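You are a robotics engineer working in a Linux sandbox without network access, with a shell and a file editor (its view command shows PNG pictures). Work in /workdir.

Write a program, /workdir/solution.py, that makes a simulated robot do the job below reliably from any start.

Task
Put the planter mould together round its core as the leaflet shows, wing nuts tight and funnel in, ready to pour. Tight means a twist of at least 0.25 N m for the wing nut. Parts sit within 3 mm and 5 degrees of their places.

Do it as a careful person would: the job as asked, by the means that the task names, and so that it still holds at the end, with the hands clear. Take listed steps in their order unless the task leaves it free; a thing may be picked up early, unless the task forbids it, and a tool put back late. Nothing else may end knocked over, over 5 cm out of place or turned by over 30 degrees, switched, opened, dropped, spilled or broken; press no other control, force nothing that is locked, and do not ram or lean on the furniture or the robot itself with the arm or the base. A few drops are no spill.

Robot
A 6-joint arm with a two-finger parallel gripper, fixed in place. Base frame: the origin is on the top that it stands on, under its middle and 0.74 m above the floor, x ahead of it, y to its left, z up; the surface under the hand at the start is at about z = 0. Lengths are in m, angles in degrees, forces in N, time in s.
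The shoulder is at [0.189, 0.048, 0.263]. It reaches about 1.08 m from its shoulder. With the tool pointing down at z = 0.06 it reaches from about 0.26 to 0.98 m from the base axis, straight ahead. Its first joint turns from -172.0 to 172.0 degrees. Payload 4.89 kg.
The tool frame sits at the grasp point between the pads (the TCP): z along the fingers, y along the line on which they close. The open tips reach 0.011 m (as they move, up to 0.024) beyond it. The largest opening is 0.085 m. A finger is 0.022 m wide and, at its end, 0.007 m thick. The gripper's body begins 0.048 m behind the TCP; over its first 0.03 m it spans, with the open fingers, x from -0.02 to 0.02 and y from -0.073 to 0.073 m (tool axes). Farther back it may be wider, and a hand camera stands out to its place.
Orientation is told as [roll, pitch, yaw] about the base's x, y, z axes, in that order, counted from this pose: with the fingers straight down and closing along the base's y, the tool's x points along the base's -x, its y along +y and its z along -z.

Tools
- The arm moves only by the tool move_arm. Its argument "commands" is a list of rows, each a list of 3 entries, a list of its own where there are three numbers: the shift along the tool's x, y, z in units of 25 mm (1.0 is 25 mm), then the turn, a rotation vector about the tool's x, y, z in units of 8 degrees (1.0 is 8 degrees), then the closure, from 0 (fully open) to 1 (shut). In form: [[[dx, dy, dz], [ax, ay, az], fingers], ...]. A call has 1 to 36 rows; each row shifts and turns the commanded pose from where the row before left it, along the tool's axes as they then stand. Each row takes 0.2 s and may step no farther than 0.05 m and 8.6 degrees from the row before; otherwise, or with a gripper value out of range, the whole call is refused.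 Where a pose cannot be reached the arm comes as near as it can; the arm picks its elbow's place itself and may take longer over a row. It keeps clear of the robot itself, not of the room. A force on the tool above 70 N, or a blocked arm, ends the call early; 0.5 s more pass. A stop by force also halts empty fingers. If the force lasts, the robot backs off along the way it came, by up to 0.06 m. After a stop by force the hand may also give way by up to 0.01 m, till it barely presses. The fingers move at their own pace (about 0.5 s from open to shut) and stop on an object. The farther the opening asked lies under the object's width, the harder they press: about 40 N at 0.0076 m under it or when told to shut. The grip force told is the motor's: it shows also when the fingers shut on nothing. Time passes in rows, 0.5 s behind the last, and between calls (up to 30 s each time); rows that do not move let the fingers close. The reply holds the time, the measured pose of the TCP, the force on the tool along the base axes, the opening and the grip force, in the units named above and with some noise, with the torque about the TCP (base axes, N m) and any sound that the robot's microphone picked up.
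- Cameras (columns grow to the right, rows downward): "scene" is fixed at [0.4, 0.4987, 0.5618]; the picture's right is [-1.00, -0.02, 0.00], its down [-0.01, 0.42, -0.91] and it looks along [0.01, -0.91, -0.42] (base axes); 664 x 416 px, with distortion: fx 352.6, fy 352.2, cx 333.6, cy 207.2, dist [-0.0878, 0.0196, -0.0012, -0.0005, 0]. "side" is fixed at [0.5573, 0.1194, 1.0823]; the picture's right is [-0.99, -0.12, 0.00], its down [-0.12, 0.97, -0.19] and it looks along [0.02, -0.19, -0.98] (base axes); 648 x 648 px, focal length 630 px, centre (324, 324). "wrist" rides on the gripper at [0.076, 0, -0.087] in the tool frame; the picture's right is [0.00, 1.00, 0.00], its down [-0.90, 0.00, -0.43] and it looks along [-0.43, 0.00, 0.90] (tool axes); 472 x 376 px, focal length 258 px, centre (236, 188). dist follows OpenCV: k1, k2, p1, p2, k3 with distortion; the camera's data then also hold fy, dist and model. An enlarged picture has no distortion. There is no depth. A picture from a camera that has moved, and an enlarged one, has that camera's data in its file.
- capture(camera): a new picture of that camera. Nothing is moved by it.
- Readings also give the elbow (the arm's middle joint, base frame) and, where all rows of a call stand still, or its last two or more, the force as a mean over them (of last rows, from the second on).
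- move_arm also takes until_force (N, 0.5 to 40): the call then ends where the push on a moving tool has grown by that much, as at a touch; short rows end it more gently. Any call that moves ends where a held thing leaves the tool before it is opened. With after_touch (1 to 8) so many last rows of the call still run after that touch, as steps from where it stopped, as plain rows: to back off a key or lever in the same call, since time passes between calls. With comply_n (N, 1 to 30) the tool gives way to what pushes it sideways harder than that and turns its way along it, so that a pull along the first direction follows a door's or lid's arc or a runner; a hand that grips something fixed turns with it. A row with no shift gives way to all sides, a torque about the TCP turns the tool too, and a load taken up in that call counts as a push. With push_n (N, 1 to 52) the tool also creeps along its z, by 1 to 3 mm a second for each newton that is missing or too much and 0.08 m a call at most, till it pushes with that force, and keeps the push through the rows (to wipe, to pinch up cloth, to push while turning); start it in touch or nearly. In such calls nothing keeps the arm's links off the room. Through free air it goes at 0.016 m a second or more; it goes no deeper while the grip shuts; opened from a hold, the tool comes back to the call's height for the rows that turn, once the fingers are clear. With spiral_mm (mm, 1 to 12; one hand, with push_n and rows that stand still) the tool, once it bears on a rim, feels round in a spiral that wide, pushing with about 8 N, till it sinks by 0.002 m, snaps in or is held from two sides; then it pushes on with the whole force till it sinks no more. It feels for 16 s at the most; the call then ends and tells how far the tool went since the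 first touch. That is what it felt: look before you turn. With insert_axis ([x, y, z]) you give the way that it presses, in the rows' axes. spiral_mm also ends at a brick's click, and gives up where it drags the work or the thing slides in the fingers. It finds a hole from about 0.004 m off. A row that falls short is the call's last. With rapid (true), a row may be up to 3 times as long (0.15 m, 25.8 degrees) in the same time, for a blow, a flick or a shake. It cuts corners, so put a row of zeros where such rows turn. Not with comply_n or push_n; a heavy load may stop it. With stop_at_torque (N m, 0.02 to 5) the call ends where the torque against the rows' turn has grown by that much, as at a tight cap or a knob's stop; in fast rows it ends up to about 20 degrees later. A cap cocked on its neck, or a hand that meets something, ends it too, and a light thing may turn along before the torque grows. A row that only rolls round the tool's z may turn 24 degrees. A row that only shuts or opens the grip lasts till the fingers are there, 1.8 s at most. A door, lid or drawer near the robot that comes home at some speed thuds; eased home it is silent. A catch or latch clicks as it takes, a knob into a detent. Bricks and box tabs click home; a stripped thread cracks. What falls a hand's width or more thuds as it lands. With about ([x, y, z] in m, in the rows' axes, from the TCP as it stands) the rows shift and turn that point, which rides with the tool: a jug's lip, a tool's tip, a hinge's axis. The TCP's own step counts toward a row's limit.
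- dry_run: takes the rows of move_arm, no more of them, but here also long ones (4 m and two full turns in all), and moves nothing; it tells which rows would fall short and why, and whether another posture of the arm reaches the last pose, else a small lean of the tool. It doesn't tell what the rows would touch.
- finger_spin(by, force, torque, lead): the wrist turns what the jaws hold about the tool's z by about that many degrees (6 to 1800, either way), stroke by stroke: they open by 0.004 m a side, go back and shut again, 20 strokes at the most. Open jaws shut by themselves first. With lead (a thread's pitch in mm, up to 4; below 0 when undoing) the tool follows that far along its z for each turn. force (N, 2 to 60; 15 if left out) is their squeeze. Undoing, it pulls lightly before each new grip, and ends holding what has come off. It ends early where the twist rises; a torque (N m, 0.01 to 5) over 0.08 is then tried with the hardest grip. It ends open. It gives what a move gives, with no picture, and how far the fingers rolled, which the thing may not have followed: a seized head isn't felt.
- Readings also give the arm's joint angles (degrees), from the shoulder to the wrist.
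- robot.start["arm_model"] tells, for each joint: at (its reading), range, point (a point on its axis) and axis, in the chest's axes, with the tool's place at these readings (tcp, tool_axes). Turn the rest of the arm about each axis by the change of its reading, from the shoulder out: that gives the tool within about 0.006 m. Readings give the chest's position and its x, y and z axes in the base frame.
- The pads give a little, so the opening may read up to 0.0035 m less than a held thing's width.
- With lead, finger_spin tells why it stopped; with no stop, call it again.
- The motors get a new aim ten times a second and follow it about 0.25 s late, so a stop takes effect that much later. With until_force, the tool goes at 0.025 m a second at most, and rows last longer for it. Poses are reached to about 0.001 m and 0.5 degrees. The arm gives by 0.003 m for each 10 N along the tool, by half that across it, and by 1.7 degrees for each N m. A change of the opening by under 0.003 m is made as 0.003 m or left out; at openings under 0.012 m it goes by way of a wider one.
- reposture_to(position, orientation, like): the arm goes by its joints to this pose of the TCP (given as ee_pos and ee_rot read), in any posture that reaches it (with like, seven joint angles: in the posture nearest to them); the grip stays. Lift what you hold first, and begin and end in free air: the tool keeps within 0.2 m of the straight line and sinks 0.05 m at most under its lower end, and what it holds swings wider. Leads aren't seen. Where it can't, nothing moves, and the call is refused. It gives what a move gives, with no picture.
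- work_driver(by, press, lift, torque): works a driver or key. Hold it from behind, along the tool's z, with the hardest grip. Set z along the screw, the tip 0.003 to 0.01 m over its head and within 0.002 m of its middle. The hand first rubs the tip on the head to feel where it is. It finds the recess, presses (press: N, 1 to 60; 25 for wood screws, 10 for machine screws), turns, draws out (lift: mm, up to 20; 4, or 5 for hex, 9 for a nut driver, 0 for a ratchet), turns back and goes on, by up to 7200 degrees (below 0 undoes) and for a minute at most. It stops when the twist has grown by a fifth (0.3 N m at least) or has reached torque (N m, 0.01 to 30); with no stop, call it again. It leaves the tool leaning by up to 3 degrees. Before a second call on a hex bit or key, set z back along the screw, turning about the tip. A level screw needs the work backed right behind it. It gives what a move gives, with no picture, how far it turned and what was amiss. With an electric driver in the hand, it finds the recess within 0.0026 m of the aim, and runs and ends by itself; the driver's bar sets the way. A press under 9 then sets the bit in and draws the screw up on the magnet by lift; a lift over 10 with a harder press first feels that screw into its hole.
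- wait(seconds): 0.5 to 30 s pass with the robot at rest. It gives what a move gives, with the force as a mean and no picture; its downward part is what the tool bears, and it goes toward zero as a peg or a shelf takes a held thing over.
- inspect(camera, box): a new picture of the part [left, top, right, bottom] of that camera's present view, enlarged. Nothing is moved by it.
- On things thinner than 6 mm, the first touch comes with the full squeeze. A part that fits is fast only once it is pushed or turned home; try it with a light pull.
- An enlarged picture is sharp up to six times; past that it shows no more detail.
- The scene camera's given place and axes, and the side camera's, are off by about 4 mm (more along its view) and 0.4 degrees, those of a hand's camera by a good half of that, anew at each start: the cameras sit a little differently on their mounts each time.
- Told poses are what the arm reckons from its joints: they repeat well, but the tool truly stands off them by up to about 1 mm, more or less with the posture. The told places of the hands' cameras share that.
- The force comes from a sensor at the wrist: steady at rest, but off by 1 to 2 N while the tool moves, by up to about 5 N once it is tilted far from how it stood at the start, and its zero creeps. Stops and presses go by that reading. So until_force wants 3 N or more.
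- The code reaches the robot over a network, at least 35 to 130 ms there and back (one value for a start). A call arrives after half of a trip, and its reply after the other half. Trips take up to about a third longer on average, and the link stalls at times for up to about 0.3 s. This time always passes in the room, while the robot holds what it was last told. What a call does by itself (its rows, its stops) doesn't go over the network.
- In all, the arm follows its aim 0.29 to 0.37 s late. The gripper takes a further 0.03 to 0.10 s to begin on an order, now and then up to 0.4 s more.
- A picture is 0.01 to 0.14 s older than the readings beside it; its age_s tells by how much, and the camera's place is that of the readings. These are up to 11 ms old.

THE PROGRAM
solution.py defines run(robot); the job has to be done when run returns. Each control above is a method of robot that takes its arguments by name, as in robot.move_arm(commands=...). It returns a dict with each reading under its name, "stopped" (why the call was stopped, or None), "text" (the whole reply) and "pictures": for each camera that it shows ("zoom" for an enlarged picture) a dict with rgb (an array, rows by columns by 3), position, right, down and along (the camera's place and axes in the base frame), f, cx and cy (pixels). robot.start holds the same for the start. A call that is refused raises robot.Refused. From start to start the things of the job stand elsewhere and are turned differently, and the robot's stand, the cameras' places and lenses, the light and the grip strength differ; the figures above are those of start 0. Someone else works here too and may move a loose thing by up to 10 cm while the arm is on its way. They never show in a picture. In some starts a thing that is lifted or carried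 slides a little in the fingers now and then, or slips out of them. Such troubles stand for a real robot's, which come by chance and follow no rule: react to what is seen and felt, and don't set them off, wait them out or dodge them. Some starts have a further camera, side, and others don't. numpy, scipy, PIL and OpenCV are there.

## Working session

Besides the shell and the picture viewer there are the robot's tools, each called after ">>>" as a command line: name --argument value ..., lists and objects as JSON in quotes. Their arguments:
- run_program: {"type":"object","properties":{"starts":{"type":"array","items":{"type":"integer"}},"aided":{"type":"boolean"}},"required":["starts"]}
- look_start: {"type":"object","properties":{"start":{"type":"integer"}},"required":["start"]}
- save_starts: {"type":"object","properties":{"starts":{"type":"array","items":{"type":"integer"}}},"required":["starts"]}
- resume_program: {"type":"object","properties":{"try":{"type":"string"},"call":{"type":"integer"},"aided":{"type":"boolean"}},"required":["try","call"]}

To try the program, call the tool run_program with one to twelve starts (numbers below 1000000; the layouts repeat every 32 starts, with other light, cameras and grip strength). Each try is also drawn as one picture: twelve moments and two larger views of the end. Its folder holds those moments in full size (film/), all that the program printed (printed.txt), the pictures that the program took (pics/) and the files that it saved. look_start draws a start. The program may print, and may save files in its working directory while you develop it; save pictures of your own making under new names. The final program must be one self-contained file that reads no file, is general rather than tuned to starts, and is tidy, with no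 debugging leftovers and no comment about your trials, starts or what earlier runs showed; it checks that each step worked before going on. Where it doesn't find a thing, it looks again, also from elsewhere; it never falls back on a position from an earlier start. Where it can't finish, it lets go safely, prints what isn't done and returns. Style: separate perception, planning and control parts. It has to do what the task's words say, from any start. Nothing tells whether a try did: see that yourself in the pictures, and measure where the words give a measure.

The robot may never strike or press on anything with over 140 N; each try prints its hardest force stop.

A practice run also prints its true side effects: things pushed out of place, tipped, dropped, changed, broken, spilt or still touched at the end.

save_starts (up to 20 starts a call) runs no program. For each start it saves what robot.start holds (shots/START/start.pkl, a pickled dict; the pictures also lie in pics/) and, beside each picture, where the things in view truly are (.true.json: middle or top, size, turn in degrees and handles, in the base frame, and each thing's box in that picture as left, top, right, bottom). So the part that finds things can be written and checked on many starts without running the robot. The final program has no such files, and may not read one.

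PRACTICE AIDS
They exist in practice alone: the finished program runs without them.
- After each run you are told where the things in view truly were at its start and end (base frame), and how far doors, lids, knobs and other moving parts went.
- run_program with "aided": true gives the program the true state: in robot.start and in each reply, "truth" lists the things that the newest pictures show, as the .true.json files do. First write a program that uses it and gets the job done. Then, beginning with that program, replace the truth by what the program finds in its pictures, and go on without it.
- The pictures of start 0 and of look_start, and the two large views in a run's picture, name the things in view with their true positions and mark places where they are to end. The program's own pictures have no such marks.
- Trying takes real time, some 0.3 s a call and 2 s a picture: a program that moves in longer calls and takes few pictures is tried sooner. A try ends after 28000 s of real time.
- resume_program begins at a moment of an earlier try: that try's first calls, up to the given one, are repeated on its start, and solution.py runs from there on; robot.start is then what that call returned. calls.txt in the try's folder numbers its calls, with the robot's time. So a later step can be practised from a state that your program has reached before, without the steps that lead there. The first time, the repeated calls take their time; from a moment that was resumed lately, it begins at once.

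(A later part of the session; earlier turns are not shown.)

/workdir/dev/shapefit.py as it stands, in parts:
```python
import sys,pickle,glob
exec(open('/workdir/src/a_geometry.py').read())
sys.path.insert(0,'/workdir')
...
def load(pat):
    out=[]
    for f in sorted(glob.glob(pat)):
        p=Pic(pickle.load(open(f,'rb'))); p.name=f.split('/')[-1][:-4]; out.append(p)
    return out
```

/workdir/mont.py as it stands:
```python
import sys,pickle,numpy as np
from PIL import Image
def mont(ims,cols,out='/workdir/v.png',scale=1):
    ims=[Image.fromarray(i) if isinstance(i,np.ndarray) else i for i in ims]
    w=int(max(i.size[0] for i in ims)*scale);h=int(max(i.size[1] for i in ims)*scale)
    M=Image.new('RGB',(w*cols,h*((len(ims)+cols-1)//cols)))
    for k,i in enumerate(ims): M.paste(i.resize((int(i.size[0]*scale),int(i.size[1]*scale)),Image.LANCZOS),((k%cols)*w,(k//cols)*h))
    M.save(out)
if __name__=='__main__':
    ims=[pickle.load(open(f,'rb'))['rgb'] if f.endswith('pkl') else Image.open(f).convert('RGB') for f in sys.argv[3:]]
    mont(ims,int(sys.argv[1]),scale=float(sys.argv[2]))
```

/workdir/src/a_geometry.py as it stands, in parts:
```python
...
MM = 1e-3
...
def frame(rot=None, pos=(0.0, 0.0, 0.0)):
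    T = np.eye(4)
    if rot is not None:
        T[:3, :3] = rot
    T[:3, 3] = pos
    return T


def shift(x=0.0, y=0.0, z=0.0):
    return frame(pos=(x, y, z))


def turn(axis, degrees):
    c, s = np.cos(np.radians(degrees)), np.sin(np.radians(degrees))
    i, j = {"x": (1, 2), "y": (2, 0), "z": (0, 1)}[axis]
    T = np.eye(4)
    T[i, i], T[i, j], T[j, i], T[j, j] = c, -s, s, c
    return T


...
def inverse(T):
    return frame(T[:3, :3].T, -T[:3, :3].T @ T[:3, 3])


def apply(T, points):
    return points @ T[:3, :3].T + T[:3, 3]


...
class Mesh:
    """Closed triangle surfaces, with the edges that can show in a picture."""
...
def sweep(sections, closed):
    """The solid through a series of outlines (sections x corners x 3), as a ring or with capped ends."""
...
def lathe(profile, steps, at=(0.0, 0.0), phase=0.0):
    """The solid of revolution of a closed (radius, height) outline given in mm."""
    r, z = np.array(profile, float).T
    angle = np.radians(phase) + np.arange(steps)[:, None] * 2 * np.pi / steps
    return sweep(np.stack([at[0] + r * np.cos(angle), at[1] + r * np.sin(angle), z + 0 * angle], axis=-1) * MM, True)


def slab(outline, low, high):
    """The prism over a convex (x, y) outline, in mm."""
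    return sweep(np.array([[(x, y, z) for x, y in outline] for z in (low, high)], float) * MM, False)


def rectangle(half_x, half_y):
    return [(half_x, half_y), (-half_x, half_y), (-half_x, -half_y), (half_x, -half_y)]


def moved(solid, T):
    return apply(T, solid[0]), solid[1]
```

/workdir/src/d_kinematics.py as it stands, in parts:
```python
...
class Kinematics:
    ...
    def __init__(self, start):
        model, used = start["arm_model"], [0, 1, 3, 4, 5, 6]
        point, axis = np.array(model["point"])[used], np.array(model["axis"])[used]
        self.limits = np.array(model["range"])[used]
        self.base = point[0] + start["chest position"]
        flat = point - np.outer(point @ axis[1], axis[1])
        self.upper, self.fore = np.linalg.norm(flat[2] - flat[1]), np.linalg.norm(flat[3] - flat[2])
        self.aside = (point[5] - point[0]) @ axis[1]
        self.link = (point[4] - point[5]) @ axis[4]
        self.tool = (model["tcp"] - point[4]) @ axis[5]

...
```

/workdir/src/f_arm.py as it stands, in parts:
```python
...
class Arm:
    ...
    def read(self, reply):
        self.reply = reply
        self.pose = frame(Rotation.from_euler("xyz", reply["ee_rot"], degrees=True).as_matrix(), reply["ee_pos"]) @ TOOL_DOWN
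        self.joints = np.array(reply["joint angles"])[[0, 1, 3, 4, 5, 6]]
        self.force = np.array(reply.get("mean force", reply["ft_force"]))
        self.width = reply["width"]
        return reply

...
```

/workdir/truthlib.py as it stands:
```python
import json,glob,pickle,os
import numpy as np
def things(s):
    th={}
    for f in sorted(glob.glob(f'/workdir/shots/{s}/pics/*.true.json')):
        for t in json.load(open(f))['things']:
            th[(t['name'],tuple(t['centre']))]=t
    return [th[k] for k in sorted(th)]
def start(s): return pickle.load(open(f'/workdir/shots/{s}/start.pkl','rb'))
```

>>> run_program --starts '[7,11,16,22]' --aided true

```text
start 7: the program ran to its end; ended at 13 s after 17 calls; force stops 0; side effects: none; picture: runs/008_start7/film.png
truly, at the start (base frame, m): clamping plate middle [0.245, -0.5, 0.066], turned -90.0 degrees; foot piece middle [0.085, -0.379, 0.017], turned 178.0 degrees; core middle [0.289, -0.173, 0.03], turned -16.0 degrees; side piece middle [0.371, -0.661, 0.033], turned -23.0 degrees; side piece middle [0.29, -0.862, 0.033], turned 161.0 degrees; side piece middle [0.123, -0.652, 0.033], turned 24.0 degrees; side piece middle [0.496, -0.842, 0.033], turned -78.0 degrees; collar middle [0.281, -0.291, 0.017], turned -130.0 degrees; clamp bar middle [0.401, -0.503, 0.007], turned -95.0 degrees; sprue funnel middle [0.339, -0.139, 0.017], turned -107.0 degrees; wing nut middle [0.135, -0.763, 0.008], turned -65.0 degrees; wing nut middle [0.201, -0.646, 0.008], turned -7.0 degrees
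truly, at the end (base frame, m): clamping plate middle [0.245, -0.5, 0.066], turned -90.0 degrees; foot piece middle [0.085, -0.379, 0.017], turned 178.0 degrees; core middle [0.289, -0.173, 0.03], turned -16.0 degrees; side piece middle [0.371, -0.661, 0.033], turned -23.0 degrees; side piece middle [0.29, -0.862, 0.033], turned 161.0 degrees; side piece middle [0.123, -0.652, 0.033], turned 24.0 degrees; side piece middle [0.496, -0.842, 0.033], turned -78.0 degrees; collar middle [0.281, -0.291, 0.017], turned -130.0 degrees; clamp bar middle [0.401, -0.503, 0.007], turned -95.0 degrees; sprue funnel middle [0.339, -0.139, 0.017], turned -107.0 degrees; wing nut middle [0.135, -0.763, 0.008], turned -65.0 degrees; wing nut middle [0.201, -0.646, 0.008], turned -7.0 degrees

start 11: the program ran to its end; ended at 11 s after 17 calls; force stops 0; side effects: none; picture: runs/008_start11/film.png
truly, at the start (base frame, m): clamping plate middle [0.543, -0.133, 0.066], turned 106.0 degrees; foot piece middle [0.733, -0.162, 0.017], turned 165.0 degrees; core middle [0.839, -0.137, 0.03], turned -77.0 degrees; side piece middle [0.137, -0.267, 0.033], turned -70.0 degrees; side piece middle [0.193, -0.439, 0.033], turned -87.0 degrees; side piece middle [0.34, -0.24, 0.033], turned -13.0 degrees; side piece middle [0.387, -0.05, 0.033], turned 179.0 degrees; collar middle [0.736, -0.34, 0.017], turned 179.0 degrees; clamp bar middle [0.489, -0.337, 0.007], turned 23.0 degrees; sprue funnel middle [0.953, -0.28, 0.024], turned 14.0 degrees; wing nut middle [0.252, -0.007, 0.008], turned -17.0 degrees; wing nut middle [0.322, -0.375, 0.008], turned -62.0 degrees; leaflet middle [0.54, -0.572, 0.133], turned -178.0 degrees; funnel rest middle [0.835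, -0.36, 0.012], turned 180.0 degrees
truly, at the end (base frame, m): clamping plate middle [0.543, -0.133, 0.066], turned 106.0 degrees; foot piece middle [0.733, -0.162, 0.017], turned 165.0 degrees; core middle [0.839, -0.137, 0.03], turned -77.0 degrees; side piece middle [0.137, -0.267, 0.033], turned -70.0 degrees; side piece middle [0.193, -0.439, 0.033], turned -87.0 degrees; side piece middle [0.34, -0.24, 0.033], turned -13.0 degrees; side piece middle [0.387, -0.05, 0.033], turned 179.0 degrees; collar middle [0.736, -0.34, 0.017], turned 179.0 degrees; clamp bar middle [0.489, -0.337, 0.007], turned 23.0 degrees; sprue funnel middle [0.953, -0.28, 0.024], turned 14.0 degrees; wing nut middle [0.252, -0.007, 0.008], turned -17.0 degrees; wing nut middle [0.322, -0.375, 0.008], turned -62.0 degrees

start 16: the program ran to its end; ended at 11 s after 17 calls; force stops 0; side effects: none; picture: runs/008_start16/film.png
truly, at the start (base frame, m): clamping plate middle [0.29, 0.592, 0.067], turned -102.0 degrees; foot piece middle [0.069, 0.358, 0.017], turned -92.0 degrees; core middle [0.301, 0.39, 0.03], turned 80.0 degrees; side piece middle [-0.028, 0.885, 0.033], turned -101.0 degrees; side piece middle [0.039, 0.697, 0.033], turned 18.0 degrees; side piece middle [0.076, 0.79, 0.033], turned -5.0 degrees; side piece middle [0.063, 0.888, 0.033], turned -143.0 degrees; collar middle [-0.023, 0.224, 0.017], turned 13.0 degrees; clamp bar middle [0.092, 0.543, 0.007], turned -108.0 degrees; sprue funnel middle [0.19, 0.36, 0.024], turned 50.0 degrees; wing nut middle [0.214, 0.939, 0.008], turned 57.0 degrees; wing nut middle [0.404, 0.869, 0.008], turned 47.0 degrees
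truly, at the end (base frame, m): clamping plate middle [0.29, 0.592, 0.067], turned -102.0 degrees; foot piece middle [0.069, 0.358, 0.017], turned -92.0 degrees; core middle [0.301, 0.39, 0.03], turned 80.0 degrees; side piece middle [-0.028, 0.885, 0.033], turned -101.0 degrees; side piece middle [0.039, 0.697, 0.033], turned 18.0 degrees; side piece middle [0.076, 0.79, 0.033], turned -5.0 degrees; side piece middle [0.063, 0.888, 0.033], turned -143.0 degrees; collar middle [-0.023, 0.224, 0.017], turned 13.0 degrees; clamp bar middle [0.092, 0.543, 0.007], turned -108.0 degrees; sprue funnel middle [0.19, 0.36, 0.024], turned 50.0 degrees; wing nut middle [0.214, 0.939, 0.008], turned 57.0 degrees; wing nut middle [0.404, 0.869, 0.008], turned 47.0 degrees; leaflet middle [-0.137, 0.525, 0.133], turned 88.0 degrees
None (np.float64(0.09944836179879761), np.float64(13.550643791410266))

start 22: the program ran to its end; ended at 11 s after 17 calls; force stops 0; side effects: none; picture: runs/008_start22/film.png
truly, at the start (base frame, m): clamping plate middle [0.528, -0.198, 0.066], turned 3.0 degrees; foot piece middle [0.749, -0.133, 0.017], turned 77.0 degrees; core middle [0.876, -0.175, 0.03], turned -6.0 degrees; side piece middle [0.621, -0.066, 0.033], turned -3.0 degrees; side piece middle [0.197, -0.17, 0.033], turned 58.0 degrees; side piece middle [0.384, -0.334, 0.033], turned 132.0 degrees; side piece middle [0.353, -0.228, 0.033], turned 143.0 degrees; collar middle [0.765, -0.289, 0.017], turned -179.0 degrees; clamp bar middle [0.589, -0.346, 0.007], turned 21.0 degrees; sprue funnel middle [1.037, -0.277, 0.024], turned 96.0 degrees; wing nut middle [0.2, -0.287, 0.008], turned 84.0 degrees; wing nut middle [0.236, -0.343, 0.008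], turned -163.0 degrees
truly, at the end (base frame, m): clamping plate middle [0.528, -0.198, 0.066], turned 3.0 degrees; foot piece middle [0.749, -0.133, 0.017], turned 77.0 degrees; core middle [0.876, -0.175, 0.03], turned -6.0 degrees; side piece middle [0.621, -0.066, 0.033], turned -3.0 degrees; side piece middle [0.197, -0.17, 0.033], turned 58.0 degrees; side piece middle [0.384, -0.334, 0.033], turned 132.0 degrees; side piece middle [0.353, -0.228, 0.033], turned 143.0 degrees; collar middle [0.765, -0.289, 0.017], turned -179.0 degrees; clamp bar middle [0.589, -0.346, 0.007], turned 21.0 degrees; sprue funnel middle [1.037, -0.277, 0.024], turned 96.0 degrees; wing nut middle [0.2, -0.287, 0.008], turned 84.0 degrees; wing nut middle [0.236, -0.343, 0.008], turned -163.0 degrees
```

```bash
cd /workdir; cat runs/008_start16/calls.txt | tr '\n' ' '; python3 - <<'E'
import pickle
from mont import *
ims=[]
for s in (16,22):
    S=pickle.load(open(f'runs/008_start{s}/survey.pkl','rb'))
    ims+=[Image.fromarray(d['rgb']).resize((472,376),Image.LANCZOS) for d in S]+[Image.fromarray(pickle.load(open(f'runs/008_start{s}/scene.pkl','rb'))['rgb']).resize((472,296))]
    print([np.round(d['tool'][:3,3],3) for d in S],S[0]['cc'])
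mont(ims,4)
E
```

```text
1 0.1 s inspect 2 2.2 s move_arm 3 5.1 s move_arm 4 5.2 s inspect 5 5.2 s inspect 6 5.3 s inspect 7 5.3 s inspect 8 8.3 s move_arm 9 8.4 s inspect 10 8.4 s inspect 11 8.5 s inspect 12 8.5 s inspect 13 10.8 s move_arm 14 10.8 s inspect 15 10.9 s inspect 16 11.0 s inspect 17 11.0 s inspect [array([0.343, 0.309, 0.48 ]), array([0.078, 0.42 , 0.479]), array([-0.111,  0.385,  0.48 ])] [(472.0, 376.0, 515.7), (0.0, 376.0, 515.7), (472.0, 0.0, 515.7), (0.0, 0.0, 515.7)]
[array([0.47 , 0.087, 0.48 ]), array([ 0.43 , -0.197,  0.48 ]), array([ 0.217, -0.389,  0.48 ])] [(472.0, 376.0, 515.7), (0.0, 376.0, 515.7), (472.0, 0.0, 515.7), (0.0, 0.0, 515.7)]
```

View /workdir/v.png

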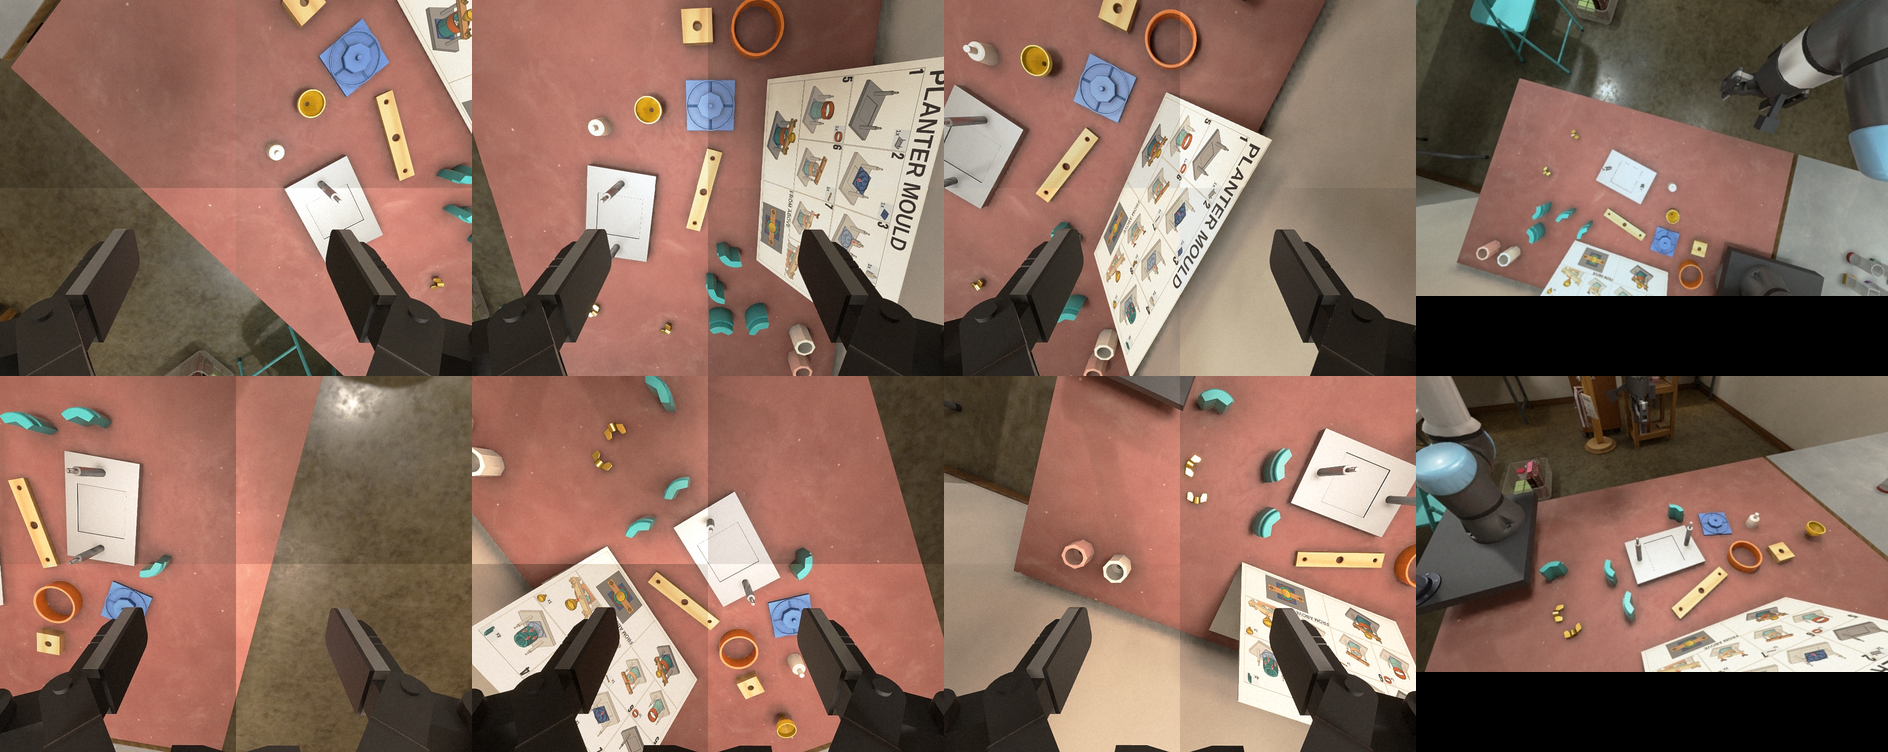

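```bash
cd /workdir
cat > src/b_parts.py <<'E'


# ======================================================================================
# The parts of the mould and the hand (dimensions in mm, origins at the bottom)
# ======================================================================================

def plate_solids(steps):
    rings = [((110, 75), 0), ((110, 75), 20), ((51.1, 51.1), 20), ((50.9, 50.9), 16)]
    body = sweep(np.array([[(x, y, z) for x, y in rectangle(*half)] for half, z in rings]) * MM, False)
    stud = [(0, 20), (8, 20), (8, 107.2), (4, 107.2), (4, 130), (3, 132.7), (0, 132.7)]
    return [body] + [lathe(stud, steps // 2, at=(x, 0)) for x in (-80, 80)]


def foot_solids(steps):
    rib = sweep(np.array([[(x, -3, 8), (x, 3, 8), (x, 0, 11)] for x in (26, 47)]) * MM, False)
    return [slab(rectangle(50, 50), 0, 7.9),
            lathe([(46.8, 8), (49.9, 8), (49.9, 12), (48.3, 12), (46.8, 10.4)], steps),
            lathe([(0, 8), (27.2, 8), (27.2, 20.5), (25.6, 22), (0, 22)], 8),
            lathe([(0, 22), (5, 22), (5, 31.5), (3.5, 33), (0, 33)], steps // 2)] + [
        moved(rib, turn("z", angle)) for angle in (0, 90, 180, 270)]


def core_solids(steps):
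    return [lathe([(0, 0), (19, 0), (16.2, 37), (13.5, 40), (6, 40), (6, 59), (5, 60), (0, 60)], steps)]


def side_solids(steps):
    """A quarter of the wall; the mould's axis lies SIDE_RADIUS behind its origin."""
    sections = []
    for share, end in [(-1, True)] + [(s, False) for s in np.linspace(-1, 1, steps // 4 + 1)] + [(1, True)]:
        corners = []
        for radius, z in [(27.6, 0), (46, 0), (46, 48), (42, 48), (42, 64), (40, 66), (27.6, 66)]:
            angle = share * (np.pi / 4 - (0.2 if end else 3.4) / radius)
            if radius < 30:
                radius *= np.cos(np.pi / 8) / np.cos(abs(angle) - np.pi / 8)
            corners.append((radius * np.cos(angle) - SIDE_RADIUS, radius * np.sin(angle), max(z, 3.2 * end)))
        sections.append(corners)
    return [sweep(np.array(sections) * MM, False)]


def collar_solids(steps):
    return [lathe([(44.1, 0), (48, 0), (48, 34), (44.1, 34), (42.6, 32.5), (42.6, 1.5)], steps)]


def bar_solids(steps):
    def with_hole(x, radius, left, right):
        angle = np.arange(steps // 2) * 4 * np.pi / steps
        way = np.stack([np.cos(angle), np.sin(angle)], axis=1)
        border = way / np.abs(way).max(axis=1, keepdims=True)
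        border = np.stack([np.interp(border[:, 0], [-1, 1], [left, right]), 16.85 * border[:, 1]], axis=1)
        hole, mouth = way * radius + (x, 0), way * (radius + 1.5) + (x, 0)
        rings = [(border, 0), (border, 13.85), (mouth, 13.85), (hole, 12.4), (hole, 1.5), (mouth, 0)]
        return np.stack([np.c_[ring, np.full(len(ring), z)] for ring, z in rings], axis=1) * MM

    thirds = [(-80, 4.5, -97.85, -40), (0, 7.7, -40, 40), (80, 4.5, 40, 97.85)]
    solids = [sweep(with_hole(*third), True) for third in thirds]
    vertices = np.vstack([v for v, _ in solids])
    faces = np.vstack([f + k * len(solids[0][0]) for k, (_, f) in enumerate(solids)])
    seam = np.all(np.isclose(np.abs(vertices[faces][..., 0]), 40 * MM), axis=1) & (np.ptp(vertices[faces][..., 0], axis=1) < MM)
    return [(vertices, faces[~seam])]


def nut_solids(steps):
    outline = [(7, 2.4), (20.2, 7.2), (21, 9), (21, 19.6), (19.9, 21.8), (16.7, 23), (11.9, 21.9), (7, 11)]
    wing = moved(slab(outline, -1.9, 1.9), turn("x", 90))
    hub = lathe([(5.3, 0), (9.5, 0), (8.1, 13), (4.7, 13), (4.1, 1.2)], steps // 2)
    return [hub, wing, moved(wing, turn("z", 180))]


def funnel_solids(steps):
    return [lathe([(4.75, 0), (7.3, 0), (7.3, 11.8), (26, 36), (26, 48), (24, 48), (24, 36.8), (4.75, 13.8)], steps)]


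def surface_points(mesh, spacing):
    """Points that cover a mesh, about one in each cube of the given size."""
    points = []
    for a, b, c in mesh.triangles:
        u, v = (np.linspace(0, 1, int(1.5 * np.linalg.norm(edge) / spacing) + 2) for edge in (b - a, c - b))
        points.append((a + u[:, None, None] * (b - a + v[None, :, None] * (c - b))).reshape(-1, 3))
    points = np.vstack([mesh.vertices] + points)
    return points[np.unique(np.floor(points / spacing), axis=0, return_index=True)[1]]


class Kind:
    """A kind of part: its shape, its colour, the ways it can lie (upright first) and its symmetry."""

    def __init__(self, name, colour, solids, tilts, period, count=1):
        self.name, self.colour, self.period, self.count = name, colour, period, count
        self.mesh, self.rough = Mesh(solids(64)), Mesh(solids(16))
        self.points = surface_points(Mesh(solids(32)), (6 if name == "plate" else 3) * MM)
        low, high = self.mesh.vertices.min(axis=0), self.mesh.vertices.max(axis=0)
        self.centre = (low + high) / 2
        self.radius = np.linalg.norm(self.mesh.vertices - self.centre, axis=1).max()
        self.rests = []
        for tilt in tilts:
            centre = apply(tilt, self.centre)
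            self.rests.append(shift(-centre[0], -centre[1], -apply(tilt, self.mesh.vertices)[:, 2].min()) @ tilt)

    def lying(self, rest, x, y, yaw):
        return shift(x, y) @ turn("z", yaw) @ self.rests[rest]


SIDE_RADIUS = 33.0
UPRIGHT, INVERTED = np.eye(4), turn("x", 180)
PLATE = Kind("plate", "grey", plate_solids, [UPRIGHT], 180)
FOOT = Kind("foot piece", "blue", foot_solids, [UPRIGHT], 90)
CORE = Kind("core", "grey", core_solids, [UPRIGHT, turn("x", 94.3)], 0)
SIDE = Kind("side piece", "teal", side_solids, [UPRIGHT, turn("y", -90), turn("y", 90), INVERTED], 360, count=4)
COLLAR = Kind("collar", "orange", collar_solids, [UPRIGHT, turn("x", 90)], 0)
BAR = Kind("clamp bar", "yellow", bar_solids, [UPRIGHT, turn("x", 90)], 180)
NUT = Kind("wing nut", "yellow", nut_solids, [UPRIGHT, turn("x", 96.6)], 180, count=2)
FUNNEL = Kind("funnel", "yellow", funnel_solids, [UPRIGHT, turn("x", 62.6), INVERTED], 0)
KINDS = [PLATE, FOOT, CORE, SIDE, COLLAR, BAR, NUT, FUNNEL]


def finger_reach(opening):
    """How far the finger tips stand beyond the TCP at an opening."""
    return np.sqrt(0.0572 ** 2 - (opening / 2 - 0.0053) ** 2) - 0.0325


def hand_boxes(opening):
    """The hand as boxes in the tool frame: (lowest corners, highest corners). The first two are the fingers."""
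    y, tip = opening / 2 / MM, finger_reach(opening) / MM
    paired = [((-11, y, tip - 38), (11, y + 7.2, tip)),
              ((-14, y + 6, tip - 38), (14, y + 14, tip - 30)),
              ((-20, y + 1, tip - 56), (20, y + 31, tip - 38)),
              ((-20, 0, -94), (20, 62 + 0.27 * y, tip - 56))]
    boxes = []
    for (x0, y0, z0), (x1, y1, z1) in paired:
        boxes += [((x0, y0, z0), (x1, y1, z1)), ((x0, -y1, z0), (x1, -y0, z1))]
    boxes += [((-20, -35, -90), (20, 35, -48)), ((-38, -38, -135), (38, 38, -84)), ((-57, -19, -114), (-35, 19, -72)),
              ((38, -7, -125), (70, 7, -96)), ((64, -16, -114), (97, 16, -74))]
    return np.array(boxes).transpose(1, 0, 2) * MM


def box_corners(low, high):
    pick = np.array(list(itertools.product((0, 1), repeat=3)))
    return low[:, None] + pick * (high - low)[:, None]
E
cat > dev/common.py <<'E'
import sys,pickle,glob,time
sys.path.insert(0,'/workdir')
from mont import mont
from truthlib import *
NAME={'clamping plate':'PLATE','foot piece':'FOOT','core':'CORE','side piece':'SIDE','collar':'COLLAR','clamp bar':'BAR','wing nut':'NUT','sprue funnel':'FUNNEL'}
def true_pose(t):
    k=globals()[NAME[t['name']]]; c=np.array(t['centre'],float)
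    if k is SIDE:
        R=turn('z',t['yaw']+45); return k,frame(R[:3,:3],c-apply(R,np.array([32.6-SIDE_RADIUS,0,33])*MM))
    if k is NUT: return k,k.lying(1,c[0],c[1],t['yaw'])
    if k is FUNNEL and t['tilt']>30: return k,None
    return k,k.lying(0,c[0],c[1],t['yaw'])
E
cat > t.py <<'E'
import time;t0=time.time()
exec(open('src/a_geometry.py').read()+open('src/b_parts.py').read()+open('dev/common.py').read())
print(time.time()-t0,[(k.name,len(k.mesh.faces),len(k.rough.faces),len(k.points),k.mesh.crease.sum(),len(k.mesh.edges)*2/3/len(k.mesh.faces)) for k in KINDS])
cols={'plate':(160,160,160),'foot piece':(0,80,255),'core':(255,255,255),'side piece':(0,200,180),'collar':(255,110,0),'clamp bar':(200,150,100),'wing nut':(255,0,255),'funnel':(255,255,0),'table':(255,0,0)}
panels=[np.zeros((500,640,3),np.uint8) for _ in range(2)]
def uv(rgb):
    L=np.log(rgb.astype(np.float32)+8); return np.stack([L[...,0]-L[...,1],L[...,1]-L[...,2]],-1)
tabs=[]
for s in range(32):
  for cam in('wrist','side'):
    d=start(s)['pictures'][cam]; Tc=frame(np.stack([d['right'],d['down'],d['along']],1),d['position']); im=cv2.GaussianBlur(d['rgb'],(0,0),0.8); U=uv(im)
    hsv=cv2.cvtColor(im,cv2.COLOR_RGB2HSV); tm=((hsv[...,0]<7)|(hsv[...,0]>172))&(hsv[...,1]>60)&(hsv[...,2]>50)
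    if tm.mean()<0.05: continue
    t0=np.median(U[tm],0); tabs.append(t0)
    S=[('table',U[tm][::400])]
    for t in json.load(open(f'shots/{s}/pics/000_{cam}.true.json'))['things']:
        if t['name'] not in NAME: continue
        k,T=true_pose(t)
        if T is None: continue
        C=apply(inverse(Tc)@T,k.rough.vertices); u=(C[:,:2]/C[:,2:]*d['f']+[d['cx']-.5,d['cy']-.5])
        m=np.zeros(im.shape[:2],np.uint8)
        for f in k.rough.faces: cv2.fillConvexPoly(m,np.round(u[f]).astype(np.int32),1)
        m=(cv2.erode(m,np.ones((5,5)))>0)&(im.max(2)>50)
        x=U[m]
        if len(x): S.append((k.name,x[np.random.randint(len(x),size=25)]))
    for n,x in S:
        for p,off in zip(panels,(0,1)):
            y=x-off*(t0-[0.55,0.08])
            for a,b in y: cv2.circle(p,(int(320+a*250),int(380-b*160)),1,cols[n],-1)
for p in panels:
    for a in np.arange(-1,1.3,.25): p[::4,min(639,int(320+a*250))]=90; cv2.putText(p,'%.2f'%a,(int(320+a*250),495),0,.35,(255,255,255))
    for b in np.arange(-.5,2.3,.25): p[int(380-b*160),::4]=90; cv2.putText(p,'%.2f'%b,(0,int(380-b*160)),0,.35,(255,255,255))
print(np.percentile(tabs,[0,10,50,90,100],axis=0).T.round(2))
mont(panels,2)
E
python3 t.py
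```

```text
0.510793924331665 [('plate', 668, 188, 2607, np.int64(280), 1.0), ('foot piece', 924, 300, 3432, np.int64(504), 1.0), ('core', 768, 192, 884, np.int64(384), 1.0), ('side piece', 262, 94, 1496, np.int64(143), 1.0), ('collar', 768, 192, 2760, np.int64(384), 1.0), ('clamp bar', 1088, 272, 2140, np.int64(516), 1.0), ('wing nut', 376, 136, 292, np.int64(204), 1.0), ('funnel', 1024, 256, 1392, np.int64(512), 1.0)]
[[0.33 0.34 0.39 0.42 0.46]
 [0.08 0.09 0.12 0.14 0.16]]
```

View /workdir/v.png

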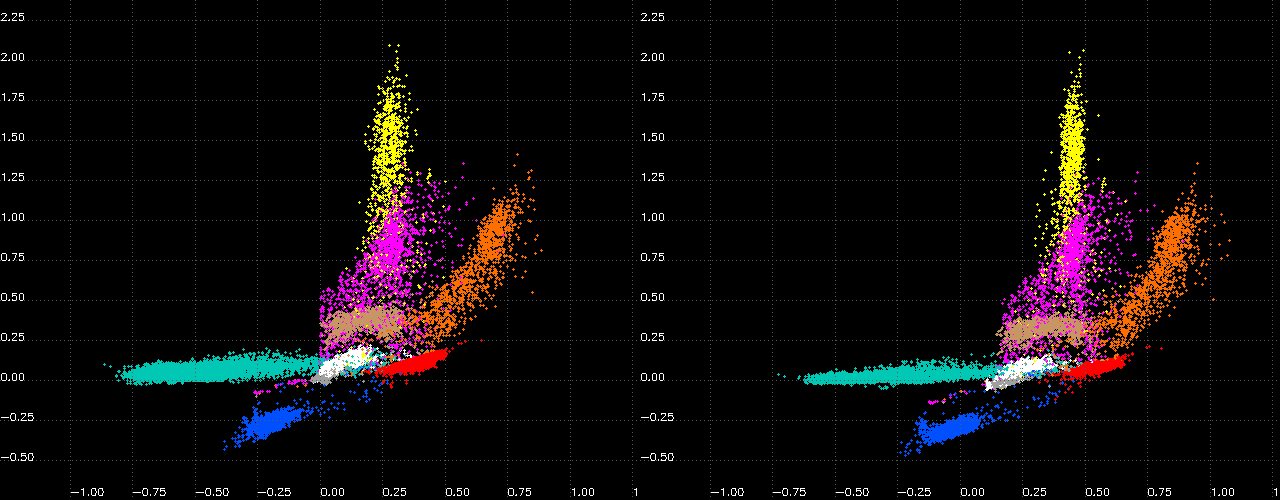

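```bash
cd /workdir; ls; wc -l src/* dev/*
```

```text
P.pkl
P2.pkl
P3.pkl
dev
geo
m_scene0.png
m_scene1.png
m_side0.png
m_side1.png
mont.py
pics
runs
shots
solution.py
src
start0
t.py
t_list.py
truthlib.py
v.png
v1.png
  154 src/a_geometry.py
  138 src/b_parts.py
   73 src/d_kinematics.py
   48 src/f_arm.py
   19 dev/collect.py
   12 dev/common.py
   60 dev/probe_base.py
   80 dev/shapefit.py
   47 dev/shapes0.py
  631 total
```

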